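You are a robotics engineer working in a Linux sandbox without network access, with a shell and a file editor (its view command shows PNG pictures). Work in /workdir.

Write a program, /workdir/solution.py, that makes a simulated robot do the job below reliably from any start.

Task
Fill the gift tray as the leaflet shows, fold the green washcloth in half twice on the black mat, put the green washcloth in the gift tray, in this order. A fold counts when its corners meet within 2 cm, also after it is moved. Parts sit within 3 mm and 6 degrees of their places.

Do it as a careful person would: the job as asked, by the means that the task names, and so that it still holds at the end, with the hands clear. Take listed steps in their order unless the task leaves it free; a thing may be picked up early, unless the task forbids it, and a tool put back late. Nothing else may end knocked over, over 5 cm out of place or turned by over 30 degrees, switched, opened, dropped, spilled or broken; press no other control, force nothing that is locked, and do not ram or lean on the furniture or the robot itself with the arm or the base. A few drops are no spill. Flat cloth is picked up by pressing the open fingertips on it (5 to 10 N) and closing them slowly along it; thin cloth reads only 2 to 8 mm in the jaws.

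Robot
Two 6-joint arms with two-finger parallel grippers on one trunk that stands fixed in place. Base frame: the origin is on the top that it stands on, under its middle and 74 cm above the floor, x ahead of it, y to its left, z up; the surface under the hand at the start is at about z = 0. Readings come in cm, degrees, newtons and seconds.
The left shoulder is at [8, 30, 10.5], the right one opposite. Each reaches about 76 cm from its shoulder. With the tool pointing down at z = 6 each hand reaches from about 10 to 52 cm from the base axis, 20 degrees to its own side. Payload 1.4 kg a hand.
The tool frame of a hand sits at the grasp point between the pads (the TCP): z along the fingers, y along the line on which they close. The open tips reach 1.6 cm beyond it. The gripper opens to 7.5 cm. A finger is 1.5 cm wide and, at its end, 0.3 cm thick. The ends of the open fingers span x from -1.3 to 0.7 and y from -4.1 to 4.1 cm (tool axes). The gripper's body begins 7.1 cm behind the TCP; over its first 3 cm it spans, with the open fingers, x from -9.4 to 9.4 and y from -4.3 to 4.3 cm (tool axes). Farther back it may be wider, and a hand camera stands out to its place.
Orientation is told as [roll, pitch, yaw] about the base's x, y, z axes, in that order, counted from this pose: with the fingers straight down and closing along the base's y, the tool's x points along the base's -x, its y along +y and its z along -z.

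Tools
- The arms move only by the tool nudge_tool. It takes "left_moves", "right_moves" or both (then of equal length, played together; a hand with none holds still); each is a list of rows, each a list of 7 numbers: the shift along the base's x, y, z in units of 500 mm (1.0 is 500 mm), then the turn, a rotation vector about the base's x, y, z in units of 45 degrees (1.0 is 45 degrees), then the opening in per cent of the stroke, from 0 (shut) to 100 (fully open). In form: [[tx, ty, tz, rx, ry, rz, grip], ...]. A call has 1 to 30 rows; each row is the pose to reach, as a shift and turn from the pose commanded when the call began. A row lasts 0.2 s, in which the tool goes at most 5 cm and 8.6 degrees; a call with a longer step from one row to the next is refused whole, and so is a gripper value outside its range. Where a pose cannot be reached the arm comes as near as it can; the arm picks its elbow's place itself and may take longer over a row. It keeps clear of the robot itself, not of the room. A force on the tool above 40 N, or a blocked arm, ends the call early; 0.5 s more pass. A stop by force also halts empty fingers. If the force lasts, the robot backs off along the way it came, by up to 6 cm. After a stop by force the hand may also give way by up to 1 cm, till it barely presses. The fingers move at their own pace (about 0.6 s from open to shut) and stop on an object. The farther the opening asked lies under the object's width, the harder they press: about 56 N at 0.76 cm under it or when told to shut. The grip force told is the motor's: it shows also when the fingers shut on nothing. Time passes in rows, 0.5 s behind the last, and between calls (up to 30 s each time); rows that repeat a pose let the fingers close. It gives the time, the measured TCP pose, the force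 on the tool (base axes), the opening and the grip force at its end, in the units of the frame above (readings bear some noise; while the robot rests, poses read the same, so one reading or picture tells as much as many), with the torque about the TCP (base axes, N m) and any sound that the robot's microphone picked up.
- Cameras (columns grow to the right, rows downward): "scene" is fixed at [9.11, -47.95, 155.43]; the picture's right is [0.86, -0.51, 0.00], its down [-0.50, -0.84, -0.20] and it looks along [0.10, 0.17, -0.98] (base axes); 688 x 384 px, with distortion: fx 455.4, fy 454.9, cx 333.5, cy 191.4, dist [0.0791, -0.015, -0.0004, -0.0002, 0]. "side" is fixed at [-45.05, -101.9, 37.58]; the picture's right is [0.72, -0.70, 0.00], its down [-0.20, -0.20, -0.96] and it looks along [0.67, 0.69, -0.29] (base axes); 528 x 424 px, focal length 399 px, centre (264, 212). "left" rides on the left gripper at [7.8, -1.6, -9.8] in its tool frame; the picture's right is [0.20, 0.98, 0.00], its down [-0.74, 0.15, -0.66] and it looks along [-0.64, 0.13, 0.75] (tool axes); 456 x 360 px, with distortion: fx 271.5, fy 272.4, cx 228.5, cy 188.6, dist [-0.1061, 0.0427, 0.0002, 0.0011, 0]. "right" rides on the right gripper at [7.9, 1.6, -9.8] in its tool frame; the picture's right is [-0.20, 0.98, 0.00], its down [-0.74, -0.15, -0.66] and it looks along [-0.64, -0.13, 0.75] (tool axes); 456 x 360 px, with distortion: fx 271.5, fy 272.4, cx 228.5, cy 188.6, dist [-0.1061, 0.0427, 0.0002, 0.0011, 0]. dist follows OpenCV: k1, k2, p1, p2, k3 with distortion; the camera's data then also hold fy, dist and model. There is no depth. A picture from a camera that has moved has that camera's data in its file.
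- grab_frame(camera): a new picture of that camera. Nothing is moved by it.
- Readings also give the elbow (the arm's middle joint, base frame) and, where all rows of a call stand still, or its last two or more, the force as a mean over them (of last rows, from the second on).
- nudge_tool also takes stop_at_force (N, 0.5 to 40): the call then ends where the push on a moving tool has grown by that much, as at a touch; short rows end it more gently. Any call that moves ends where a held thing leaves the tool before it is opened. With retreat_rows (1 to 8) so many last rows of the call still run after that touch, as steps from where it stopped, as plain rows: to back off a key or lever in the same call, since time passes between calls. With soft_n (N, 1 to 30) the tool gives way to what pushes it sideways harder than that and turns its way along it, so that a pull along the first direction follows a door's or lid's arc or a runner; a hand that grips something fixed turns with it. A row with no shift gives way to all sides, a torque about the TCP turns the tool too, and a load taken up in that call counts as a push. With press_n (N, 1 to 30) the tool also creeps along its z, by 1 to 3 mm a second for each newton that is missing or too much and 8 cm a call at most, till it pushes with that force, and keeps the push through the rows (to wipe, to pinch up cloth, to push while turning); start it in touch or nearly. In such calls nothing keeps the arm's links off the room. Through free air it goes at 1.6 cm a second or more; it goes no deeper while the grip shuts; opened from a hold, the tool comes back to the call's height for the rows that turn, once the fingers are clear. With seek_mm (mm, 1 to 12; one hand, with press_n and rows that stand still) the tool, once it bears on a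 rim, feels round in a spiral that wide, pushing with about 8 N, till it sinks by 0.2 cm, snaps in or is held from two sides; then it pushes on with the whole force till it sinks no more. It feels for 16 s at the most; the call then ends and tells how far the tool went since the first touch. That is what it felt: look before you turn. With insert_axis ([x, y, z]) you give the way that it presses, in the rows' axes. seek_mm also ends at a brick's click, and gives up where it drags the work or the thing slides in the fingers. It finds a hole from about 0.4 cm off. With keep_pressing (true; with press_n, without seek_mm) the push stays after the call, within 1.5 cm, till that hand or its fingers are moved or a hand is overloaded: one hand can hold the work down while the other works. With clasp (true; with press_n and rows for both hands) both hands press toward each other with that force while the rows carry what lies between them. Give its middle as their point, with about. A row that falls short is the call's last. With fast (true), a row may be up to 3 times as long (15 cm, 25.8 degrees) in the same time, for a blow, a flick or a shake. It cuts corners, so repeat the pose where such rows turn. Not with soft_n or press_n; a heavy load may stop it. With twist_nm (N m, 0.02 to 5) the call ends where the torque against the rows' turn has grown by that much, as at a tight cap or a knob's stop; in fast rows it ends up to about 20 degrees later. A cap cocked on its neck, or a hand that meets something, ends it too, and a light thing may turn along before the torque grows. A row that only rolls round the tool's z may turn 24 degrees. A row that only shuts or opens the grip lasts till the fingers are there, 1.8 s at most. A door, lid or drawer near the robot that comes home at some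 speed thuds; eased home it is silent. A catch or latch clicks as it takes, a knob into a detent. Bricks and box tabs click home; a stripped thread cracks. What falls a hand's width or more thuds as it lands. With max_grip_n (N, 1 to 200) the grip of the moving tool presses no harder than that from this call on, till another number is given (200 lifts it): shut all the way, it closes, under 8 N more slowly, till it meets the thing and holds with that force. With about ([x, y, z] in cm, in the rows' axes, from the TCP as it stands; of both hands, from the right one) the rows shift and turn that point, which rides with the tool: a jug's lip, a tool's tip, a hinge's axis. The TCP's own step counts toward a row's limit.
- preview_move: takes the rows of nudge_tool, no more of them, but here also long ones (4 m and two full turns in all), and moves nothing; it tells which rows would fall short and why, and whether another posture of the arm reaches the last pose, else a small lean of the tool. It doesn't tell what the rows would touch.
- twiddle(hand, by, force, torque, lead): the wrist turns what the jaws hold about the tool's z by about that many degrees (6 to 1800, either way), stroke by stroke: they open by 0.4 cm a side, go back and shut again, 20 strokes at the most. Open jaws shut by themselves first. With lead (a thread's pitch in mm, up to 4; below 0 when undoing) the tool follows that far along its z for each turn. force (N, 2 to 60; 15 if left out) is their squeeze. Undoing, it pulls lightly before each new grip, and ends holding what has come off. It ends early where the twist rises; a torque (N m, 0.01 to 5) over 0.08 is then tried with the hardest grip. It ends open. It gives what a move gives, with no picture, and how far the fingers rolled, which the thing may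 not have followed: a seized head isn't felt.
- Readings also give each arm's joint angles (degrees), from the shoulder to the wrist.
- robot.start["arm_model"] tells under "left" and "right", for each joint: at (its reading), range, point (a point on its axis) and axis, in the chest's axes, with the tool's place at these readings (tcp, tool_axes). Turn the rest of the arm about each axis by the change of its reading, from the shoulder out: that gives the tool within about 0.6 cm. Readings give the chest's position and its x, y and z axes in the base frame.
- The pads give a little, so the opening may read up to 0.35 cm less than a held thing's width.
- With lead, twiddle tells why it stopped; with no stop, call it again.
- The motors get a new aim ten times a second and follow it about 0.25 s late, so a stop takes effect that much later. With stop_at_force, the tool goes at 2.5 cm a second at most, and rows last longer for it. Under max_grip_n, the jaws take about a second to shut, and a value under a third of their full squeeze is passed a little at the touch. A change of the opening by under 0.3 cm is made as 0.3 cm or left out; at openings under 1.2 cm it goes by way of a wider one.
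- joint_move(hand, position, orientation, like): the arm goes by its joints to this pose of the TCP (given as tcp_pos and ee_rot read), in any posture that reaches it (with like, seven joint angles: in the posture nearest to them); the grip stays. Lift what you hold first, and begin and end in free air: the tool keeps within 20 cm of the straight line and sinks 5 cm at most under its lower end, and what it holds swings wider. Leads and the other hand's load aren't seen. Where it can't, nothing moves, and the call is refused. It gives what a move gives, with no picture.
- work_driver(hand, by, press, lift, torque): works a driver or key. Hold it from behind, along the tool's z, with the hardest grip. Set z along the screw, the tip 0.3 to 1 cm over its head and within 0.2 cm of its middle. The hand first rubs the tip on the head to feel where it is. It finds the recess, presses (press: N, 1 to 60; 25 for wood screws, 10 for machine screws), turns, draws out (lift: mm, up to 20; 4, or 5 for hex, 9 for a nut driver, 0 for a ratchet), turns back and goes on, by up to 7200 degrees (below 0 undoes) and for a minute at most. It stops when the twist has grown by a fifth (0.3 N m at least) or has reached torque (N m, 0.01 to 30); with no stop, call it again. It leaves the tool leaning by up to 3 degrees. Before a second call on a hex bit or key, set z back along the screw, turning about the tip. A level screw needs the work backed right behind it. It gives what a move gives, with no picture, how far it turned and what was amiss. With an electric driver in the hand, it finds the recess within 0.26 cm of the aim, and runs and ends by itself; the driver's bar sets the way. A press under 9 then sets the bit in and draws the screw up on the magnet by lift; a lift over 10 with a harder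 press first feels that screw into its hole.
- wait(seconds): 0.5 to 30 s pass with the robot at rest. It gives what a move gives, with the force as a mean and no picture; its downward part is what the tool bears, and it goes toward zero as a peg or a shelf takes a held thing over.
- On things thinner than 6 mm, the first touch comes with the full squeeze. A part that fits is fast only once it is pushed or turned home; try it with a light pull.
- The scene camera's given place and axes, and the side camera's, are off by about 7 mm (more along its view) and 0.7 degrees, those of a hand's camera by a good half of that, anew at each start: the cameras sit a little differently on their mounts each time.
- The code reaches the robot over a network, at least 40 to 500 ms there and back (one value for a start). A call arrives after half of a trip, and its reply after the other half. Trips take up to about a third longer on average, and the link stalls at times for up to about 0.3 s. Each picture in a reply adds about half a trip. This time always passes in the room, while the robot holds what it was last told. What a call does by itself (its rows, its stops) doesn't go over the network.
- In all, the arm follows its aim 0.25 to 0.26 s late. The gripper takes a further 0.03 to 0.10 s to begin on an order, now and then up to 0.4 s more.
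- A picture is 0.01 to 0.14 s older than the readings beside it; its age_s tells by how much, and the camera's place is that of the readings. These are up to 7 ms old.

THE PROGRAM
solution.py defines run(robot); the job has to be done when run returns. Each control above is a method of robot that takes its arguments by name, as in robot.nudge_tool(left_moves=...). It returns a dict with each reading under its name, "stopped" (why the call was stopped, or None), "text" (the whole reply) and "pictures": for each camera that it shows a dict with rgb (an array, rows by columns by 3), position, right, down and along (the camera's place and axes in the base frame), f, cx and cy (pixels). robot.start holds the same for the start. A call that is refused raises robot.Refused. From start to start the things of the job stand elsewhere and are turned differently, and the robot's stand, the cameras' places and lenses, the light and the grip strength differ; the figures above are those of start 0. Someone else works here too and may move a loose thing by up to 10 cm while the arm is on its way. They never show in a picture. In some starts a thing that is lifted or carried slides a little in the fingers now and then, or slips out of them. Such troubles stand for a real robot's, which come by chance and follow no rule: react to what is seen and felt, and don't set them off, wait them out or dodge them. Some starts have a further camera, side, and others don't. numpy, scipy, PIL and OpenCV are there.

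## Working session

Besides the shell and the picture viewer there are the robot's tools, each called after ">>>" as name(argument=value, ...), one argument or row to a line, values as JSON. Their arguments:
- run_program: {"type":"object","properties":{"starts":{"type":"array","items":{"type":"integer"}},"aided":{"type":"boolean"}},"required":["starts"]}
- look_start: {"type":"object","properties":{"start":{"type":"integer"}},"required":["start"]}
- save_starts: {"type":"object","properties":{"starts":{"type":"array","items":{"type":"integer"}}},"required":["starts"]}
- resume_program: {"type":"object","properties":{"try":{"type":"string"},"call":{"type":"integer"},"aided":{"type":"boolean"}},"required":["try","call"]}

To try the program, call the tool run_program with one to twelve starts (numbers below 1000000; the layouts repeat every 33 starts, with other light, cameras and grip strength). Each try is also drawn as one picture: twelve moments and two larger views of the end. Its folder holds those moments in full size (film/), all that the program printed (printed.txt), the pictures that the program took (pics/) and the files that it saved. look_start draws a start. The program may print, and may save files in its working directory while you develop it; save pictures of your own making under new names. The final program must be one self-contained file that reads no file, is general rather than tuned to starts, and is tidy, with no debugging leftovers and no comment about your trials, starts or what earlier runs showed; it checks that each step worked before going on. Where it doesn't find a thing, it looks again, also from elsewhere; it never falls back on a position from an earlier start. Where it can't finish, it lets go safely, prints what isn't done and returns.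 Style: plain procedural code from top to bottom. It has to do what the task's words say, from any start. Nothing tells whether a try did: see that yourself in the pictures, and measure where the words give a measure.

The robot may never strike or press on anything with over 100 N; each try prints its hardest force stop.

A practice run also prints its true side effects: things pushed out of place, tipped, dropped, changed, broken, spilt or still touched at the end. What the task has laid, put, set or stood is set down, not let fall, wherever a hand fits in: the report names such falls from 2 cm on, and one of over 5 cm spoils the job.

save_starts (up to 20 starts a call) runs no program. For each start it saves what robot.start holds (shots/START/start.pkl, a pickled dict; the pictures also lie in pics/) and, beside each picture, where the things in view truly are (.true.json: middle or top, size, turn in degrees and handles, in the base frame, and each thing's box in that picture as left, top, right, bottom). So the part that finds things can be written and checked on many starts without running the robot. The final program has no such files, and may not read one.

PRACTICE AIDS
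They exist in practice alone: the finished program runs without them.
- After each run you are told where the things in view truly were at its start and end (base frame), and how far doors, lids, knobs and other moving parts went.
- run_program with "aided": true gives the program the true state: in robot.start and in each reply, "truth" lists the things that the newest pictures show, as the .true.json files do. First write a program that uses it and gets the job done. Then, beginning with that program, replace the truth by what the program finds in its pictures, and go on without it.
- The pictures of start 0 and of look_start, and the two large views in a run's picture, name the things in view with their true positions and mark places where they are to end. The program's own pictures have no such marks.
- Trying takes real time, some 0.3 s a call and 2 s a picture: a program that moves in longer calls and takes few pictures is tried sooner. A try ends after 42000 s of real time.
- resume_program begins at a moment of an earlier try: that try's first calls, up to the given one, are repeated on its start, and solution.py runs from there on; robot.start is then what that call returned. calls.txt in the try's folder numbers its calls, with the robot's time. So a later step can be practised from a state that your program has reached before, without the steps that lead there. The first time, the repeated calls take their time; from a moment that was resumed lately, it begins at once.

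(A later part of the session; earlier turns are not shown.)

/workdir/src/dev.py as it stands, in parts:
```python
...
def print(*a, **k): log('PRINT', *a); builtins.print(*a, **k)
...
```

>>> run_program(
  starts=[10,11,13,19,24,3,14,15,16,17,18,20],
  aided=true,
)

```text
start 10: the program ran to its end; ended at 376 s after 253 calls; force stops 0; side effects: none; picture: runs/014_start10/film.png
truly, at the start (base frame, cm): votive glass middle [20.8, -64.0, 1.8], turned 147.0 degrees; pink votive candle middle [41.6, -61.8, 3.4], turned -100.0 degrees; votive glass middle [16.6, -54.9, 1.8], turned -114.0 degrees; cream votive candle middle [6.9, -48.9, 3.4], turned 20.0 degrees; votive glass middle [30.2, -51.2, 1.8], turned -49.0 degrees; purple votive candle middle [63.3, -56.8, 3.4], turned 91.0 degrees; votive glass middle [47.2, -53.3, 1.8], turned -33.0 degrees; blue votive candle middle [32.9, -65.4, 3.4], turned 155.0 degrees; green washcloth middle [29.9, 1.4, 0.6], its own corners [[14.9, 15.6, 0.6], [15.6, -12.5, 0.6], [44.0, -12.3, 0.6], [43.3, 15.8, 0.6]], 100% lying open; black mat top [29.8, 1.5, 0.3], turned -90.0 degrees; gift tray top [28.8, -28.4, 0.6], turned -90.0 degrees; probe thermometer middle [9.4, -80.0, 0.9], turned 0.0 degrees; jar lid middle [12.2, -88.8, 8.4], turned -150.0 degrees; candle jar middle [12.2, -88.8, 4.5], turned -150.0 degrees; copper tray middle [9.5, -89.5, 0.7], turned -88.0 degrees; plastic beaker middle [4.9, -90.0, 3.5], turned -58.0 degrees
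truly, at the end (base frame, cm): votive glass middle [37.8, -42.3, 3.4], turned -148.0 degrees; pink votive candle middle [19.9, -42.2, 5.5], turned -60.0 degrees; votive glass middle [31.9, -42.3, 3.4], turned -48.0 degrees; cream votive candle middle [25.7, -42.3, 5.5], turned 104.0 degrees; votive glass middle [25.8, -42.2, 3.4], turned -8.0 degrees; purple votive candle middle [31.8, -42.4, 5.5], turned 85.0 degrees; votive glass middle [19.9, -42.3, 3.4], turned -4.0 degrees; blue votive candle middle [37.7, -42.2, 5.5], turned -152.0 degrees; green washcloth middle [27.6, -27.0, 1.9], its own corners [[22.6, -34.7, 3.3], [23.0, -34.0, 0.9], [22.4, -34.8, 1.2], [23.1, -36.0, 1.5]], 27% lying open; black mat top [29.8, 1.5, 0.3], turned -90.0 degrees; gift tray top [28.8, -28.4, 0.6], turned -90.0 degrees; gift tray middle [28.8, -32.0, 1.4], turned -90.0 degrees; leaflet middle [56.7, -25.0, 13.3], turned -90.0 degrees; candle lid middle [72.8, -39.0, 8.2], turned 110.0 degrees
truly, parts that move: unit button slides from 0 (shut) to 1 (open) mm: -0 at the start, -0 to -0 on the way, -0 at the end; hold button slides from 0 (shut) to 1 (open) mm: -0 at the start, -0 to -0 on the way, -0 at the end; power button slides from 0 (shut) to 1 (open) mm: -0 at the start, -0 to -0 on the way, -0 at the end

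start 11: the program ran to its end; ended at 459 s after 268 calls; force stops 0; side effects: none; picture: runs/014_start11/film.png
truly, at the start (base frame, cm): votive glass middle [45.0, -70.2, 1.8], turned -4.0 degrees; pink votive candle middle [39.4, -58.7, 3.4], turned -59.0 degrees; votive glass middle [5.5, -47.8, 1.8], turned -130.0 degrees; cream votive candle middle [37.5, -51.3, 3.4], turned 83.0 degrees; votive glass middle [15.1, -52.8, 1.8], turned -149.0 degrees; purple votive candle middle [30.7, -61.0, 3.4], turned 167.0 degrees; votive glass middle [28.1, -71.2, 1.8], turned -75.0 degrees; blue votive candle middle [11.9, -64.5, 3.4], turned 26.0 degrees; green washcloth middle [30.2, 0.7, 0.6], its own corners [[14.9, 14.6, 0.6], [16.2, -13.5, 0.6], [44.6, -12.7, 0.6], [43.3, 15.4, 0.6]], 100% lying open; black mat top [29.8, 1.5, 0.3], turned -90.0 degrees; gift tray top [28.8, -28.4, 0.6], turned -90.0 degrees; probe thermometer middle [9.4, -80.0, 0.9], turned 0.0 degrees; jar lid middle [12.2, -88.8, 8.4], turned -150.0 degrees; candle jar middle [12.2, -88.8, 4.5], turned -150.0 degrees; gift tray middle [28.8, -32.0, 1.4], turned -90.0 degrees; copper tray middle [9.5, -89.5, 0.7], turned -88.0 degrees
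truly, at the end (base frame, cm): votive glass middle [19.8, -42.2, 3.4], turned 4.0 degrees; pink votive candle middle [19.9, -42.2, 5.5], turned -16.0 degrees; votive glass middle [31.8, -42.3, 3.4], turned -34.0 degrees; cream votive candle middle [25.9, -42.3, 5.5], turned 128.0 degrees; votive glass middle [37.8, -42.2, 3.4], turned -77.0 degrees; purple votive candle middle [31.8, -42.2, 5.5], turned -140.0 degrees; votive glass middle [25.8, -42.4, 3.4], turned -12.0 degrees; blue votive candle middle [37.9, -42.2, 5.5], turned 107.0 degrees; green washcloth middle [27.3, -27.4, 2.2], its own corners [[23.2, -35.5, 4.2], [24.0, -33.9, 0.9], [22.4, -35.2, 2.0], [23.6, -36.2, 1.6]], 25% lying open; black mat top [29.8, 1.5, 0.3], turned -90.0 degrees; gift tray top [28.8, -28.4, 0.6], turned -90.0 degrees; gift tray middle [28.8, -32.0, 1.4], turned -90.0 degrees; leaflet middle [56.7, -25.0, 13.3], turned -90.0 degrees; candle lid middle [72.8, -39.0, 8.2], turned 110.0 degrees; finished candle middle [72.8, -39.0, 4.3], turned 110.0 degrees
truly, parts that move: unit button slides from 0 (shut) to 1 (open) mm: -0 at the start, -0 to -0 on the way, -0 at the end; hold button slides from 0 (shut) to 1 (open) mm: -0 at the start, -0 to -0 on the way, -0 at the end; power button slides from 0 (shut) to 1 (open) mm: -0 at the start, -0 to -0 on the way, -0 at the end

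start 13: the program ran to its end; ended at 297 s after 191 calls; force stops 0; side effects: none; picture: runs/014_start13/film.png
truly, at the start (base frame, cm): votive glass middle [11.4, -13.8, 1.8], turned 115.0 degrees; pink votive candle middle [21.2, -30.0, 3.4], turned 126.0 degrees; votive glass middle [27.4, -20.6, 1.8], turned 86.0 degrees; cream votive candle middle [40.4, -20.9, 3.4], turned -73.0 degrees; votive glass middle [54.9, -22.4, 1.8], turned 16.0 degrees; purple votive candle middle [33.2, -41.9, 3.4], turned 178.0 degrees; votive glass middle [31.2, -30.9, 1.8], turned 52.0 degrees; blue votive candle middle [22.0, -37.7, 3.4], turned 178.0 degrees; green washcloth middle [29.9, 31.4, 0.6], its own corners [[14.9, 45.6, 0.6], [15.6, 17.5, 0.6], [44.0, 17.7, 0.6], [43.3, 45.8, 0.6]], 100% lying open; black mat top [29.8, 31.5, 0.3], turned -90.0 degrees; gift tray top [28.8, 1.6, 0.6], turned -90.0 degrees; leaflet middle [56.3, 6.6, 13.3], turned -91.0 degrees; gift tray middle [28.8, -2.0, 1.4], turned -90.0 degrees; waxed wick middle [72.0, -30.7, 6.5], turned 90.0 degrees; waxed wick middle [72.0, -25.9, 6.5], turned 90.0 degrees; waxed wick middle [72.0, -35.5, 6.5], turned 90.0 degrees
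truly, at the end (base frame, cm): votive glass middle [9.2, -14.0, 1.8], turned 115.0 degrees; pink votive candle middle [21.2, -30.0, 3.4], turned 126.0 degrees; votive glass middle [31.7, -12.3, 3.4], turned 13.0 degrees; cream votive candle middle [40.4, -20.9, 3.4], turned -73.0 degrees; votive glass middle [37.7, -12.3, 3.4], turned 7.0 degrees; purple votive candle middle [33.2, -41.9, 3.4], turned 178.0 degrees; votive glass middle [37.2, -36.8, 1.8], turned 52.0 degrees; blue votive candle middle [22.0, -37.7, 3.4], turned 178.0 degrees; green washcloth middle [28.7, 2.6, 1.9], its own corners [[23.2, -5.1, 3.5], [23.9, -5.2, 0.9], [23.8, -5.0, 1.5], [23.8, -5.8, 1.9]], 27% lying open; black mat top [29.8, 31.5, 0.3], turned -90.0 degrees; gift tray top [28.8, 1.6, 0.6], turned -90.0 degrees; gift tray middle [28.8, -2.0, 1.4], turned -90.0 degrees; leaflet middle [55.5, 8.5, 13.3], turned -93.0 degrees; jar lid middle [12.2, -58.8, 8.4], turned -150.0 degrees; probe thermometer middle [9.4, -50.0, 0.9], turned 0.0 degrees; candle jar middle [12.2, -58.8, 4.5], turned -150.0 degrees
truly, parts that move: power button slides from 0 (shut) to 1 (open) mm: -0 at the start, -0 to -0 on the way, -0 at the end; unit button slides from 0 (shut) to 1 (open) mm: -0 at the start, -0 to -0 on the way, -0 at the end; hold button slides from 0 (shut) to 1 (open) mm: -0 at the start, -0 to -0 on the way, -0 at the end
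not done: the glass is not in its place

start 19: the program ran to its end; ended at 669 s after 347 calls; force stops 0; side effects: none; picture: runs/014_start19/film.png
truly, at the start (base frame, cm): votive glass middle [35.7, -24.2, 1.8], turned 9.0 degrees; pink votive candle middle [19.0, -39.6, 3.4], turned 53.0 degrees; votive glass middle [44.7, -40.7, 1.8], turned -91.0 degrees; cream votive candle middle [49.3, -26.6, 3.4], turned 111.0 degrees; votive glass middle [24.9, -22.3, 1.8], turned 18.0 degrees; purple votive candle middle [16.7, -24.6, 3.4], turned 151.0 degrees; votive glass middle [11.7, -13.1, 1.8], turned 172.0 degrees; blue votive candle middle [-4.0, -13.9, 3.4], turned -118.0 degrees; green washcloth middle [29.9, 31.4, 0.6], its own corners [[14.9, 45.6, 0.6], [15.6, 17.5, 0.6], [44.0, 17.7, 0.6], [43.3, 45.8, 0.6]], 100% lying open; black mat top [29.8, 31.5, 0.3], turned -90.0 degrees; gift tray top [28.8, 1.6, 0.6], turned -90.0 degrees; gift tray middle [28.8, -2.0, 1.4], turned -90.0 degrees; leaflet middle [56.7, 5.0, 13.3], turned -90.0 degrees; waxed wick middle [72.0, -30.7, 6.5], turned 90.0 degrees; waxed wick middle [72.0, -25.9, 6.5], turned 90.0 degrees; waxed wick middle [72.0, -35.5, 6.5], turned 90.0 degrees
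truly, at the end (base frame, cm): votive glass middle [31.8, -12.3, 3.4], turned -2.0 degrees; pink votive candle middle [19.8, -12.3, 5.5], turned 100.0 degrees; votive glass middle [37.7, -12.3, 3.4], turned -75.0 degrees; cream votive candle middle [25.8, -12.2, 5.5], turned 127.0 degrees; votive glass middle [25.8, -12.3, 3.4], turned -4.0 degrees; purple votive candle middle [31.8, -12.1, 5.5], turned 150.0 degrees; votive glass middle [19.8, -12.3, 3.4], turned 140.0 degrees; blue votive candle middle [37.8, -12.3, 5.5], turned 110.0 degrees; green washcloth middle [26.9, 4.3, 2.1], its own corners [[22.4, -4.6, 2.4], [20.3, -0.6, 1.0], [22.6, -3.5, 0.9], [22.8, -5.2, 0.9]], 28% lying open; black mat top [29.8, 31.5, 0.3], turned -90.0 degrees; gift tray top [28.8, 1.6, 0.6], turned -90.0 degrees; gift tray middle [28.8, -2.0, 1.4], turned -90.0 degrees; jar lid middle [12.2, -58.8, 8.4], turned -150.0 degrees; candle jar middle [12.2, -58.8, 4.5], turned -150.0 degrees; probe thermometer middle [9.4, -50.0, 0.9], turned 0.0 degrees; leaflet middle [56.7, 5.2, 13.3], turned -90.0 degrees
truly, parts that move: power button slides from 0 (shut) to 1 (open) mm: -0 at the start, -0 to -0 on the way, -0 at the end; unit button slides from 0 (shut) to 1 (open) mm: -0 at the start, -0 to -0 on the way, -0 at the end; hold button slides from 0 (shut) to 1 (open) mm: -0 at the start, -0 to -0 on the way, -0 at the end

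start 24: the program ran to its end; ended at 432 s after 283 calls; force stops 0; side effects: tray was pushed out of place; picture: runs/014_start24/film.png
truly, at the start (base frame, cm): votive glass middle [41.0, -30.2, 1.8], turned -65.0 degrees; pink votive candle middle [24.4, -38.7, 3.4], turned -125.0 degrees; votive glass middle [58.9, -28.3, 1.8], turned 29.0 degrees; cream votive candle middle [9.3, -12.8, 3.4], turned 41.0 degrees; votive glass middle [33.8, -42.2, 1.8], turned 137.0 degrees; purple votive candle middle [50.1, -20.2, 3.4], turned 82.0 degrees; votive glass middle [41.8, -22.2, 1.8], turned 89.0 degrees; blue votive candle middle [26.7, -23.9, 3.4], turned -41.0 degrees; green washcloth middle [30.2, 30.5, 0.6], its own corners [[15.0, 44.4, 0.6], [16.2, 16.3, 0.6], [44.5, 17.1, 0.6], [43.4, 45.2, 0.6]], 100% lying open; black mat top [29.8, 31.5, 0.3], turned -90.0 degrees; gift tray top [28.8, 1.6, 0.6], turned -90.0 degrees; gift tray middle [28.8, -2.0, 1.4], turned -90.0 degrees; leaflet middle [56.7, 5.0, 13.3], turned -90.0 degrees; waxed wick middle [72.0, -30.7, 6.5], turned 90.0 degrees; waxed wick middle [72.0, -25.9, 6.5], turned 90.0 degrees; waxed wick middle [72.0, -35.5, 6.5], turned 90.0 degrees
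truly, at the end (base frame, cm): votive glass middle [25.8, -12.4, 3.4], turned -63.0 degrees; pink votive candle middle [19.7, -12.4, 5.5], turned -100.0 degrees; votive glass middle [19.8, -12.4, 3.4], turned 31.0 degrees; cream votive candle middle [25.8, -12.5, 5.5], turned -34.0 degrees; votive glass middle [37.7, -12.3, 3.4], turned 168.0 degrees; purple votive candle middle [31.8, -12.4, 5.5], turned 60.0 degrees; votive glass middle [31.8, -12.3, 3.4], turned 68.0 degrees; blue votive candle middle [37.7, -12.2, 5.5], turned -56.0 degrees; green washcloth middle [27.1, 3.4, 2.1], its own corners [[23.0, -4.6, 3.3], [23.6, -5.2, 0.9], [23.3, -5.3, 1.7], [23.6, -5.5, 2.2]], 25% lying open; black mat top [29.8, 31.5, 0.3], turned -90.0 degrees; gift tray top [28.8, 1.6, 0.6], turned -90.0 degrees; gift tray middle [28.8, -2.0, 1.4], turned -90.0 degrees; probe thermometer middle [9.4, -50.0, 0.9], turned 0.0 degrees; leaflet middle [56.7, 5.0, 13.3], turned -90.0 degrees; measuring jug middle [30.8, -65.0, 5.8], turned -110.0 degrees; jar lid middle [1.9, -62.1, 8.4], turned -124.0 degrees
truly, parts that move: power button slides from 0 (shut) to 1 (open) mm: -0 at the start, -0 to -0 on the way, -0 at the end; unit button slides from 0 (shut) to 1 (open) mm: -0 at the start, -0 to -0 on the way, -0 at the end; hold button slides from 0 (shut) to 1 (open) mm: -0 at the start, -0 to -0 on the way, -0 at the end

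start 3: the program ran to its end; ended at 367 s after 243 calls; force stops 0; side effects: none; picture: runs/014_start3/film.png
truly, at the start (base frame, cm): votive glass middle [23.8, -60.1, 1.8], turned -84.0 degrees; pink votive candle middle [26.3, -72.8, 3.4], turned 73.0 degrees; votive glass middle [16.4, -54.8, 1.8], turned -17.0 degrees; cream votive candle middle [4.7, -43.8, 3.4], turned -159.0 degrees; votive glass middle [38.2, -68.9, 1.8], turned -93.0 degrees; purple votive candle middle [31.1, -50.9, 3.4], turned 126.0 degrees; votive glass middle [59.6, -54.2, 1.8], turned -100.0 degrees; blue votive candle middle [13.4, -63.0, 3.4], turned 2.0 degrees; green washcloth middle [29.9, 1.4, 0.6], its own corners [[14.9, 15.6, 0.6], [15.6, -12.5, 0.6], [44.0, -12.3, 0.6], [43.3, 15.8, 0.6]], 100% lying open; black mat top [29.8, 1.5, 0.3], turned -90.0 degrees; gift tray top [28.8, -28.4, 0.6], turned -90.0 degrees; gift tray middle [28.8, -32.0, 1.4], turned -90.0 degrees; leaflet middle [56.7, -25.0, 13.3], turned -90.0 degrees; candle lid middle [72.8, -39.0, 8.2], turned 110.0 degrees; finished candle middle [72.8, -39.0, 4.3], turned 110.0 degrees; waxed wick middle [72.0, -55.9, 6.5], turned 90.0 degrees
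truly, at the end (base frame, cm): votive glass middle [37.9, -42.4, 3.4], turned -25.0 degrees; pink votive candle middle [19.8, -42.8, 5.5], turned 118.0 degrees; votive glass middle [31.9, -42.5, 3.4], turned 81.0 degrees; cream votive candle middle [25.8, -42.6, 5.5], turned -32.0 degrees; votive glass middle [25.8, -42.6, 3.4], turned -42.0 degrees; purple votive candle middle [31.8, -42.5, 5.5], turned 169.0 degrees; votive glass middle [19.8, -42.9, 3.4], turned -109.0 degrees; blue votive candle middle [37.9, -42.4, 5.5], turned 80.0 degrees; green washcloth middle [27.3, -27.8, 1.9], its own corners [[22.9, -35.5, 3.4], [22.9, -35.6, 0.9], [22.8, -36.4, 1.2], [23.2, -36.6, 1.7]], 27% lying open; black mat top [29.8, 1.5, 0.3], turned -90.0 degrees; gift tray top [28.6, -28.7, 0.6], turned -89.0 degrees; gift tray middle [28.6, -32.3, 1.4], turned -89.0 degrees; leaflet middle [56.8, -25.0, 13.3], turned -90.0 degrees; candle lid middle [72.8, -39.0, 8.2], turned 110.0 degrees; finished candle middle [72.8, -39.0, 4.3], turned 110.0 degrees
truly, parts that move: unit button slides from 0 (shut) to 1 (open) mm: -0 at the start, -0 to -0 on the way, -0 at the end; hold button slides from 0 (shut) to 1 (open) mm: -0 at the start, -0 to -0 on the way, -0 at the end; power button slides from 0 (shut) to 1 (open) mm: -0 at the start, -0 to -0 on the way, -0 at the end

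start 14: the program ran to its end; ended at 502 s after 249 calls; force stops 0; side effects: none; picture: runs/014_start14/film.png
truly, at the start (base frame, cm): votive glass middle [27.6, -71.9, 1.8], turned -5.0 degrees; pink votive candle middle [13.2, -56.8, 3.4], turned -3.0 degrees; votive glass middle [20.9, -61.3, 1.8], turned 79.0 degrees; cream votive candle middle [55.8, -54.8, 3.4], turned -159.0 degrees; votive glass middle [22.1, -52.6, 1.8], turned 134.0 degrees; purple votive candle middle [40.2, -62.1, 3.4], turned -21.0 degrees; votive glass middle [30.7, -54.0, 1.8], turned 100.0 degrees; blue votive candle middle [39.3, -53.4, 3.4], turned 31.0 degrees; green washcloth middle [29.9, 1.4, 0.6], its own corners [[14.9, 15.6, 0.6], [15.6, -12.5, 0.6], [44.0, -12.3, 0.6], [43.3, 15.8, 0.6]], 100% lying open; black mat top [29.8, 1.5, 0.3], turned -90.0 degrees; gift tray top [28.8, -28.4, 0.6], turned -90.0 degrees; probe thermometer middle [9.4, -80.0, 0.9], turned 0.0 degrees; jar lid middle [12.2, -88.8, 8.4], turned -150.0 degrees; candle jar middle [12.2, -88.8, 4.5], turned -150.0 degrees; gift tray middle [28.8, -32.0, 1.4], turned -90.0 degrees; copper tray middle [9.5, -89.5, 0.7], turned -88.0 degrees
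truly, at the end (base frame, cm): votive glass middle [25.9, -42.3, 3.4], turned 58.0 degrees; pink votive candle middle [19.9, -42.3, 5.5], turned 73.0 degrees; votive glass middle [37.9, -42.3, 3.4], turned 144.0 degrees; cream votive candle middle [25.8, -42.3, 5.5], turned -133.0 degrees; votive glass middle [31.8, -42.3, 3.4], turned -169.0 degrees; purple votive candle middle [31.7, -42.2, 5.5], turned 22.0 degrees; votive glass middle [19.8, -42.4, 3.4], turned 174.0 degrees; blue votive candle middle [37.9, -42.3, 5.5], turned 62.0 degrees; green washcloth middle [27.3, -27.8, 2.1], its own corners [[23.0, -35.9, 3.1], [23.6, -34.8, 0.9], [23.1, -36.2, 1.0], [23.2, -36.5, 1.7]], 25% lying open; black mat top [29.8, 1.5, 0.3], turned -90.0 degrees; gift tray top [28.8, -28.4, 0.6], turned -90.0 degrees; gift tray middle [28.8, -32.0, 1.4], turned -90.0 degrees; leaflet middle [56.9, -25.0, 13.3], turned -90.0 degrees; candle lid middle [72.8, -39.0, 8.2], turned 110.0 degrees; finished candle middle [72.8, -39.0, 4.3], turned 110.0 degrees

start 15: the program ran to its end; ended at 396 s after 255 calls; force stops 0; side effects: none; picture: runs/014_start15/film.png
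truly, at the start (base frame, cm): votive glass middle [5.2, -51.2, 1.8], turned -110.0 degrees; pink votive candle middle [14.6, -66.6, 3.4], turned -71.0 degrees; votive glass middle [25.5, -71.1, 1.8], turned -21.0 degrees; cream votive candle middle [26.3, -60.2, 3.4], turned -26.0 degrees; votive glass middle [31.2, -52.8, 1.8], turned -174.0 degrees; purple votive candle middle [35.2, -70.6, 3.4], turned 126.0 degrees; votive glass middle [48.1, -53.2, 1.8], turned 24.0 degrees; blue votive candle middle [4.1, -43.0, 3.4], turned -138.0 degrees; green washcloth middle [29.9, 1.4, 0.6], its own corners [[14.9, 15.6, 0.6], [15.6, -12.5, 0.6], [44.0, -12.3, 0.6], [43.3, 15.8, 0.6]], 100% lying open; black mat top [29.8, 1.5, 0.3], turned -90.0 degrees; gift tray top [28.8, -28.4, 0.6], turned -90.0 degrees; gift tray middle [28.8, -32.0, 1.4], turned -90.0 degrees; leaflet middle [56.7, -25.0, 13.3], turned -90.0 degrees; candle lid middle [72.8, -39.0, 8.2], turned 110.0 degrees; finished candle middle [72.8, -39.0, 4.3], turned 110.0 degrees; waxed wick middle [72.0, -55.9, 6.5], turned 90.0 degrees
truly, at the end (base frame, cm): votive glass middle [31.8, -42.3, 3.4], turned -18.0 degrees; pink votive candle middle [19.8, -42.5, 5.5], turned 6.0 degrees; votive glass middle [25.7, -42.4, 3.4], turned 44.0 degrees; cream votive candle middle [25.7, -42.3, 5.5], turned 30.0 degrees; votive glass middle [37.8, -42.3, 3.4], turned -131.0 degrees; purple votive candle middle [31.8, -42.3, 5.5], turned 158.0 degrees; votive glass middle [19.8, -42.5, 3.4], turned 52.0 degrees; blue votive candle middle [37.8, -42.4, 5.5], turned -10.0 degrees; green washcloth middle [27.2, -26.8, 2.2], its own corners [[22.3, -34.8, 2.8], [23.5, -34.4, 1.0], [22.8, -34.5, 1.5], [22.8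, -35.9, 1.1]], 26% lying open; black mat top [29.8, 1.5, 0.3], turned -90.0 degrees; gift tray top [28.7, -28.6, 0.6], turned -89.0 degrees; gift tray middle [28.7, -32.2, 1.4], turned -89.0 degrees; leaflet middle [56.7, -25.0, 13.3], turned -90.0 degrees; candle lid middle [72.8, -39.0, 8.2], turned 110.0 degrees
truly, parts that move: unit button slides from 0 (shut) to 1 (open) mm: -0 at the start, -0 to -0 on the way, -0 at the end; hold button slides from 0 (shut) to 1 (open) mm: -0 at the start, -0 to -0 on the way, -0 at the end; power button slides from 0 (shut) to 1 (open) mm: -0 at the start, -0 to -0 on the way, -0 at the end

start 16: the program ran to its end; ended at 457 s after 266 calls; force stops 0; side effects: none; picture: runs/014_start16/film.png
truly, at the start (base frame, cm): votive glass middle [9.9, -68.8, 1.8], turned -145.0 degrees; pink votive candle middle [39.4, -61.2, 3.4], turned 155.0 degrees; votive glass middle [59.3, -62.5, 1.8], turned 94.0 degrees; cream votive candle middle [31.2, -67.2, 3.4], turned 0.0 degrees; votive glass middle [35.0, -52.3, 1.8], turned 35.0 degrees; purple votive candle middle [31.7, -60.4, 3.4], turned 140.0 degrees; votive glass middle [60.5, -54.0, 1.8], turned 159.0 degrees; blue votive candle middle [9.9, -42.6, 3.4], turned 119.0 degrees; green washcloth middle [29.9, 1.4, 0.6], its own corners [[14.9, 15.6, 0.6], [15.6, -12.5, 0.6], [44.0, -12.3, 0.6], [43.3, 15.8, 0.6]], 100% lying open; black mat top [29.8, 1.5, 0.3], turned -90.0 degrees; gift tray top [28.8, -28.4, 0.6], turned -90.0 degrees; probe thermometer middle [9.4, -80.0, 0.9], turned 0.0 degrees; jar lid middle [12.2, -88.8, 8.4], turned -150.0 degrees; candle jar middle [12.2, -88.8, 4.5], turned -150.0 degrees; copper tray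 middle [9.5, -89.5, 0.7], turned -88.0 degrees; plastic beaker middle [4.9, -90.0, 3.5], turned -58.0 degrees
truly, at the end (base frame, cm): votive glass middle [31.8, -42.3, 3.4], turned -60.0 degrees; pink votive candle middle [19.9, -42.3, 5.5], turned -162.0 degrees; votive glass middle [19.8, -42.3, 3.4], turned 105.0 degrees; cream votive candle middle [25.9, -42.3, 5.5], turned 76.0 degrees; votive glass middle [37.7, -42.3, 3.4], turned 72.0 degrees; purple votive candle middle [31.7, -42.3, 5.5], turned -140.0 degrees; votive glass middle [25.8, -42.3, 3.4], turned 144.0 degrees; blue votive candle middle [37.7, -42.3, 5.5], turned -139.0 degrees; green washcloth middle [27.6, -27.6, 1.8], its own corners [[22.9, -35.2, 3.5], [22.9, -35.6, 0.9], [22.7, -35.5, 1.4], [23.2, -36.6, 1.3]], 27% lying open; black mat top [29.8, 1.5, 0.3], turned -90.0 degrees; gift tray top [28.8, -28.4, 0.6], turned -90.0 degrees; gift tray middle [28.8, -32.0, 1.4], turned -90.0 degrees; leaflet middle [56.8, -25.3, 13.3], turned -90.0 degrees; candle lid middle [72.8, -39.0, 8.2], turned 110.0 degrees; finished candle middle [72.8, -39.0, 4.3], turned 110.0 degrees
truly, parts that move: unit button slides from 0 (shut) to 1 (open) mm: -0 at the start, -0 to -0 on the way, -0 at the end; hold button slides from 0 (shut) to 1 (open) mm: -0 at the start, -0 to -0 on the way, -0 at the end; power button slides from 0 (shut) to 1 (open) mm: -0 at the start, -0 to -0 on the way, -0 at the end

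start 17: the program ran to its end; ended at 404 s after 271 calls; force stops 0; side effects: none; picture: runs/014_start17/film.png
truly, at the start (base frame, cm): votive glass middle [8.9, -50.4, 1.8], turned 89.0 degrees; pink votive candle middle [45.3, -65.8, 3.4], turned -150.0 degrees; votive glass middle [24.3, -59.0, 1.8], turned 54.0 degrees; cream votive candle middle [2.9, -67.0, 3.4], turned -32.0 degrees; votive glass middle [35.5, -61.1, 1.8], turned 42.0 degrees; purple votive candle middle [34.1, -52.9, 3.4], turned -52.0 degrees; votive glass middle [50.6, -56.5, 1.8], turned 45.0 degrees; blue votive candle middle [22.1, -68.5, 3.4], turned -178.0 degrees; green washcloth middle [29.9, 1.4, 0.6], its own corners [[14.9, 15.6, 0.6], [15.6, -12.5, 0.6], [44.0, -12.3, 0.6], [43.3, 15.8, 0.6]], 100% lying open; black mat top [29.8, 1.5, 0.3], turned -90.0 degrees; gift tray top [28.8, -28.4, 0.6], turned -90.0 degrees; probe thermometer middle [9.4, -80.0, 0.9], turned 0.0 degrees; jar lid middle [12.2, -88.8, 8.4], turned -150.0 degrees; candle jar middle [12.2, -88.8, 4.5], turned -150.0 degrees; copper tray middle [9.5, -89.5, 0.7], turned -88.0 degrees; plastic beaker middle [4.9, -90.0, 3.5], turned -58.0 degrees
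truly, at the end (base frame, cm): votive glass middle [31.9, -42.4, 3.4], turned 170.0 degrees; pink votive candle middle [19.9, -42.5, 5.5], turned -107.0 degrees; votive glass middle [25.9, -42.5, 3.4], turned 131.0 degrees; cream votive candle middle [26.0, -42.5, 5.5], turned 64.0 degrees; votive glass middle [37.9, -42.4, 3.4], turned 90.0 degrees; purple votive candle middle [31.9, -42.4, 5.5], turned -12.0 degrees; votive glass middle [19.8, -42.5, 3.4], turned 77.0 degrees; blue votive candle middle [37.8, -42.4, 5.5], turned -110.0 degrees; green washcloth middle [27.2, -28.3, 1.9], its own corners [[22.8, -35.8, 3.5], [22.5, -36.4, 0.9], [22.2, -36.2, 1.6], [23.4, -37.2, 2.2]], 27% lying open; black mat top [29.8, 1.5, 0.3], turned -90.0 degrees; gift tray top [28.7, -28.5, 0.6], turned -90.0 degrees; gift tray middle [28.8, -32.1, 1.4], turned -90.0 degrees; leaflet middle [56.7, -25.0, 13.3], turned -90.0 degrees; candle lid middle [72.8, -39.0, 8.2], turned 110.0 degrees
truly, parts that move: unit button slides from 0 (shut) to 1 (open) mm: -0 at the start, -0 to -0 on the way, -0 at the end; hold button slides from 0 (shut) to 1 (open) mm: -0 at the start, -0 to -0 on the way, -0 at the end; power button slides from 0 (shut) to 1 (open) mm: -0 at the start, -0 to -0 on the way, -0 at the end

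start 18: the program ran to its end; ended at 386 s after 241 calls; force stops 0; side effects: none; picture: runs/014_start18/film.png
truly, at the start (base frame, cm): votive glass middle [47.1, -56.2, 1.8], turned -99.0 degrees; pink votive candle middle [32.6, -68.6, 3.4], turned 132.0 degrees; votive glass middle [25.3, -57.5, 1.8], turned 62.0 degrees; cream votive candle middle [4.3, -61.6, 3.4], turned -149.0 degrees; votive glass middle [44.0, -72.8, 1.8], turned -12.0 degrees; purple votive candle middle [37.5, -60.1, 3.4], turned 118.0 degrees; votive glass middle [18.5, -66.0, 1.8], turned 51.0 degrees; blue votive candle middle [14.5, -55.2, 3.4], turned 77.0 degrees; green washcloth middle [29.9, 1.4, 0.6], its own corners [[14.9, 15.6, 0.6], [15.6, -12.5, 0.6], [44.0, -12.3, 0.6], [43.3, 15.8, 0.6]], 100% lying open; black mat top [29.8, 1.5, 0.3], turned -90.0 degrees; gift tray top [28.8, -28.4, 0.6], turned -90.0 degrees; probe thermometer middle [9.4, -80.0, 0.9], turned 0.0 degrees; jar lid middle [12.2, -88.8, 8.4], turned -150.0 degrees; candle jar middle [12.2, -88.8, 4.5], turned -150.0 degrees; plastic beaker middle [4.9, -90.0, 3.5], turned -58.0 degrees; copper tray middle [9.5, -89.5, 0.7], turned -88.0 degrees
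truly, at the end (base frame, cm): votive glass middle [25.9, -42.3, 3.4], turned -66.0 degrees; pink votive candle middle [19.9, -42.3, 5.5], turned -151.0 degrees; votive glass middle [37.7, -42.3, 3.4], turned 117.0 degrees; cream votive candle middle [25.9, -42.3, 5.5], turned -56.0 degrees; votive glass middle [19.8, -42.3, 3.4], turned 57.0 degrees; purple votive candle middle [31.8, -42.2, 5.5], turned 162.0 degrees; votive glass middle [31.7, -42.3, 3.4], turned 124.0 degrees; blue votive candle middle [37.7, -42.3, 5.5], turned 149.0 degrees; green washcloth middle [28.4, -28.0, 2.1], its own corners [[23.4, -35.4, 5.0], [23.3, -33.3, 0.9], [23.5, -35.7, 2.4], [23.4, -36.1, 3.5]], 26% lying open; black mat top [29.8, 1.5, 0.3], turned -90.0 degrees; gift tray top [28.8, -28.4, 0.6], turned -90.0 degrees; gift tray middle [28.8, -32.0, 1.4], turned -90.0 degrees; leaflet middle [56.9, -25.0, 13.3], turned -90.0 degrees; candle lid middle [72.8, -39.0, 8.2], turned 110.0 degrees
truly, parts that move: unit button slides from 0 (shut) to 1 (open) mm: -0 at the start, -0 to -0 on the way, -0 at the end; hold button slides from 0 (shut) to 1 (open) mm: -0 at the start, -0 to -0 on the way, -0 at the end; power button slides from 0 (shut) to 1 (open) mm: -0 at the start, -0 to -0 on the way, -0 at the end

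start 20: the program ran to its end; ended at 452 s after 246 calls; force stops 0; side effects: none; picture: runs/014_start20/film.png
truly, at the start (base frame, cm): votive glass middle [16.1, -67.0, 1.8], turned 87.0 degrees; pink votive candle middle [17.5, -58.4, 3.4], turned -101.0 degrees; votive glass middle [26.3, -57.7, 1.8], turned -62.0 degrees; cream votive candle middle [11.7, -40.8, 3.4], turned 97.0 degrees; votive glass middle [37.1, -54.2, 1.8], turned -99.0 degrees; purple votive candle middle [32.3, -68.5, 3.4], turned 59.0 degrees; votive glass middle [43.7, -64.8, 1.8], turned -66.0 degrees; blue votive candle middle [54.0, -55.5, 3.4], turned -113.0 degrees; green washcloth middle [29.9, 1.4, 0.6], its own corners [[14.9, 15.6, 0.6], [15.6, -12.5, 0.6], [44.0, -12.3, 0.6], [43.3, 15.8, 0.6]], 100% lying open; black mat top [29.8, 1.5, 0.3], turned -90.0 degrees; gift tray top [28.8, -28.4, 0.6], turned -90.0 degrees; probe thermometer middle [9.4, -80.0, 0.9], turned 0.0 degrees; gift tray middle [28.8, -32.0, 1.4], turned -90.0 degrees; jar lid middle [12.2, -88.8, 8.4], turned -150.0 degrees; candle jar middle [12.2, -88.8, 4.5], turned -150.0 degrees; plastic beaker middle [4.9, -90.0, 3.5], turned -58.0 degrees
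truly, at the end (base frame, cm): votive glass middle [31.8, -42.3, 3.4], turned 164.0 degrees; pink votive candle middle [20.0, -42.3, 5.5], turned -32.0 degrees; votive glass middle [19.8, -42.3, 3.4], turned -55.0 degrees; cream votive candle middle [25.9, -42.3, 5.5], turned -169.0 degrees; votive glass middle [37.8, -42.4, 3.4], turned -60.0 degrees; purple votive candle middle [31.8, -42.3, 5.5], turned 96.0 degrees; votive glass middle [25.9, -42.3, 3.4], turned -23.0 degrees; blue votive candle middle [37.8, -42.3, 5.5], turned -85.0 degrees; green washcloth middle [27.2, -26.2, 2.2], its own corners [[22.9, -34.5, 3.1], [23.4, -33.4, 0.9], [22.8, -34.3, 1.2], [23.2, -35.2, 1.2]], 26% lying open; black mat top [29.8, 1.5, 0.3], turned -90.0 degrees; gift tray top [28.8, -28.4, 0.6], turned -90.0 degrees; gift tray middle [28.8, -32.0, 1.4], turned -90.0 degrees; leaflet middle [56.2, -26.3, 13.3], turned -92.0 degrees; candle lid middle [72.8, -39.0, 8.2], turned 110.0 degrees; finished candle middle [72.8, -39.0, 4.3], turned 110.0 degrees
truly, parts that move: unit button slides from 0 (shut) to 1 (open) mm: -0 at the start, -0 to -0 on the way, -0 at the end; hold button slides from 0 (shut) to 1 (open) mm: -0 at the start, -0 to -0 on the way, -0 at the end; power button slides from 0 (shut) to 1 (open) mm: -0 at the start, -0 to -0 on the way, -0 at the end
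```

```bash
cd /workdir && cat > sm.py <<'E'
# sm.py RUN [c|p]: summary of cloth / parts
import sys,re,glob,numpy as np
np.set_printoptions(precision=1,suppress=True,linewidth=200)
f=lambda a:' '.join('%.1f'%x for x in np.ravel(a))
for d in sorted(glob.glob('runs/%s_*'%sys.argv[1]),key=lambda d:int(d.split('start')[1].split('_')[0])):
    o=[]; nb=0
    for l in open(d+'/out.txt'):
        if 'c' in sys.argv[2]:
            if l.startswith('VARIANT'): o.append(l[8:].strip())
            if l.startswith('pinched'): o.append('g'+'/'.join(re.findall(r'\]\), ([\d.]+)\)',l)))
            if l.startswith('SEEN') and l[5] in'24' and 'TRUE' in l:
                c=np.array(eval(l.split('TRUE')[1].split('f1')[0]))
                if l[5]=='2': o.append('F1(%s|%s)'%(f((c[3]-c[0])[:2]),f((c[2]-c[1])[:2])))
                else: o.append('[%s|%s|%s]=%s'%(*[f((c[k]-c[1])[:2]) for k in(0,2,3)],l.split('all')[1].strip()))
            if l.startswith('WIPE'): o.append('\n      '+l.strip())
        if 'p' in sys.argv[2]:
            if l.startswith('took'): o.append(l.split()[1][:2]+('' if 'True' in l else '-'))
            if l.startswith('bring'): nb+=1
            if l.startswith('lowered'): o.append('%d:%s'%(nb,l.split()[-1])); nb=0
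            if l.startswith('sought'): o.append('S'+l.split()[-1])
        if l.startswith('PRINT') or 'Error' in l: o.append(l.strip())
        if 'force on the tool passed' in l or 'blocked' in l: o.append('STOP'+l.split()[0])
    print(d.split('start')[1],*o)
E
python3 sm.py 014 c; python3 sm.py 014 p
```

```text
3 f2 1 tr 2 g0.34/0.36 F1(-0.2 -0.8|0.0 -0.3) g0.7 [0.5 0.3|-0.3 -0.4|0.0 -0.8]=1.2 g1.12 [-0.2 0.4|-0.2 -0.7|0.1 -0.9]=1.3 
      WIPE 5 z 2.1 went [ 0.  -0.3 -0.3] moved [ 0.3 -0.7  0.1 -0.4  0.2 -0.5  0.3 -0.5]
10 f2 0 tr 0 g0.34/0.34 F1(-0.1 -0.8|0.0 -0.3) g0.95 [0.2 0.2|-0.2 0.0|0.2 -1.3]=1.5 g1.04 [-0.4 -0.7|-0.5 -0.7|-0.1 -2.0]=2.0 
      WIPE 2 z 2.9 went [ 0.3 -1.3 -0.6] moved [ 0.5 -1.3  0.5 -1.3  0.4 -1.4  0.7 -1.3]
11 f2 1 tr 1 g0.52/0.48 F1(-0.1 -0.9|-0.2 0.0) g0.64 [0.4 0.4|-0.5 0.1|0.2 -0.8]=1.2 g1.22 [-0.8 -1.3|-1.4 -1.2|-0.4 -2.2]=2.2 
      WIPE 5 z 2.2 went [ 0.1 -0.4 -0.3] moved [ 0.2 -0.9  0.2 -0.6  0.  -0.7  0.2 -0.7]
13 f2 2 tr 2 PRINT not done: the glass is not in its place g0.36/0.32 F1(0.0 -1.0|0.5 0.2) g0.76 [0.0 0.1|0.3 0.1|-0.2 -0.6]=0.9 g1.12 [-0.6 0.1|-0.2 0.2|-0.1 -0.6]=0.9 
      WIPE 2 z 2.4 went [ 0.2 -0.3 -0.5] moved [ 0.2 -0.7  0.3 -0.7  0.4 -0.7  0.3 -0.7]
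14 f2 2 tr 0 g0.35/0.57 F1(0.0 -0.8|0.1 -0.4) g0.76 [0.2 0.0|-0.2 -0.4|-0.1 -0.9]=0.9 g0.92 [-0.7 -1.0|-0.6 -1.3|-0.5 -1.7]=1.8 
      WIPE 2 z 3.0 went [ 0.2 -1.1 -0.5] moved [ 0.6 -1.1  0.5 -1.   0.6 -1.1  0.6 -1. ]
15 f2 3 tr 1 g0.36/0.55 F1(-0.2 -0.9|0.0 -0.3) g0.72 [0.1 -0.7|-0.2 0.0|-0.4 -1.7]=1.7 g0.82 [-1.3 -0.3|-0.8 0.1|-0.9 -1.4]=1.7 
      WIPE 5 z 2.4 went [ 0.1 -0.5 -0.3] moved [ 0.4 -0.9  0.3 -0.8  0.4 -1.   0.5 -0.9]
16 f2 0 tr 2 g0.34/0.37 F1(-0.1 -1.0|0.2 -0.6) g0.7 [0.2 0.2|-0.2 0.0|-0.1 -1.3]=1.5 g1.14 [-0.1 0.5|-0.3 0.2|0.2 -0.9]=1.4 
      WIPE 2 z 2.9 went [ 0.3 -1.3 -0.6] moved [ 0.6 -1.3  0.5 -1.2  0.6 -1.3  0.6 -1.3]
17 f2 1 tr 0 g0.54/0.62 F1(0.1 -1.1|0.2 -0.4) g0.76 [0.5 0.4|-0.2 -0.1|0.3 -0.8]=1.2 g1.19 [0.2 0.8|-0.4 0.2|0.8 -0.9]=1.8 
      WIPE 5 z 2.1 went [ 0.1 -0.5 -0.3] moved [ 0.3 -0.7  0.2 -0.5  0.3 -0.5  0.3 -0.4]
18 f2 2 tr 1 g0.35/0.37 F1(0.0 -0.9|0.0 -0.4) g0.75 [0.1 -0.2|-0.2 -0.5|-0.5 -0.7]=0.9 g1.2 [-0.5 -1.0|-0.5 -1.4|-0.6 -1.8]=1.9 
      WIPE 2 z 2.8 went [ 0.2 -1.3 -0.5] moved [ 0.7 -1.5  0.1 -0.4  0.8 -1.4  0.8 -1.4]
19 f2 3 tr 0 g0.59/0.26 g0.36/0.26 g0.65/0.26 g0.58/0.37 F1(0.0 -1.0|0.1 0.1) g0.77 [0.4 -0.5|0.2 0.0|0.3 -1.8]=1.8 g0.88 [2.0 -3.9|2.2 -2.9|2.5 -4.6]=5.2 
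      WIPE 5 z 2.2 went [ 0.2 -0.2 -0.4] moved [ 0.  -0.6 -0.1 -0.5  0.  -0.5 -0.1 -0.5]
20 f2 3 tr 2 g0.36/0.36 F1(-0.3 -0.9|0.0 -0.4) g0.84 [0.3 -0.8|-0.3 -0.2|-0.3 -1.7]=1.7 g1.0 [-0.6 -1.0|-0.5 -0.8|-0.2 -1.7]=1.7 
      WIPE 5 z 2.0 went [ 0.1 -0.3 -0.2] moved [ 0.3 -0.5  0.2 -0.4  0.1 -0.5  0.2 -0.5]
24 f2 0 tr 1 g0.62/0.34 F1(0.0 -0.9|0.6 0.0) g0.71 [0.3 0.5|0.1 -0.1|0.1 -0.5]=1.0 g1.08 [-0.7 0.7|-0.5 -0.1|-0.1 -0.3]=1.2 
      WIPE 2 z 2.4 went [ 0.4 -0.4 -0.5] moved [ 0.1 -0.5  0.  -0.4  0.2 -0.4  0.1 -0.4]
3 gl 2:0.07 gl 2:-0.07 gl 2:0.10 gl 2:0.00 gl 5:0.35 bl 5:-0.01 pu 2:-0.07 cr 2:-0.02 pi 2:0.02
10 gl 5:0.09 gl 5:-0.01 gl 3:-0.00 gl 5:-0.55 bl 2:-0.06 pu 2:0.12 pu 2:0.02 cr 2:0.03 pi 3:0.01
11 gl 3:0.04 gl 2:0.04 gl 5:0.06 gl 4:-0.05 gl 5:0.60 5:0.61 S0.14 bl 3:-0.06 pu 2:-0.05 cr 5:0.02 pi 2:-0.03
13 gl- gl gl 3:-0.06 gl 2:0.02 gl- gl- gl- gl- gl- gl- gl- gl- gl- gl- PRINT not done: the glass is not in its place
14 gl 3:0.08 gl 2:-0.06 gl 4:-0.03 gl 4:-0.03 bl 2:-0.13 pu 2:-0.09 cr 3:-0.12 cr 2:0.08 pi 2:0.02
15 gl 5:0.06 gl 5:-0.05 gl 2:0.09 gl 5:1.19 5:0.02 bl 3:0.00 pu 5:0.28 cr 2:-0.01 pi 2:-0.02
16 gl 2:0.01 gl 2:0.08 gl 2:-0.02 gl 2:-0.13 gl 2:0.06 gl 3:0.04 bl 2:-0.09 pu 3:-0.03 cr 5:3.18 2:0.13 pi 2:-0.03
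17 gl 4:0.03 gl 4:0.05 gl 2:0.05 gl 5:-0.05 gl 5:0.10 bl 3:-0.03 pu 2:-0.05 cr 4:0.10 pi 3:-0.03 pi 4:0.08
18 gl 2:0.02 gl 2:-0.11 gl 3:-0.00 gl 3:-0.00 gl 2:0.04 bl 3:-0.08 pu 2:-0.09 cr 4:0.15 pi 2:0.16
19 gl 2:0.07 gl 2:0.02 gl 2:-0.11 gl 2:0.02 bl 5:-0.03 pu 2:-0.15 cr 3:0.02 pi 2:0.03
20 gl 2:0.09 gl- gl 3:-0.04 gl- gl 4:0.07 gl 2:0.02 bl 2:-0.09 bl 2:-0.03 pu 3:-0.10 cr 2:0.05 pi 2:-0.06
24 gl 3:0.06 gl- gl 4:0.20 gl 5:0.01 gl 2:-0.07 gl 4:0.63 2:0.28 bl 3:-0.09 pu 4:-0.06 pu 3:0.03 cr 2:0.03 pi 2:-0.04
```

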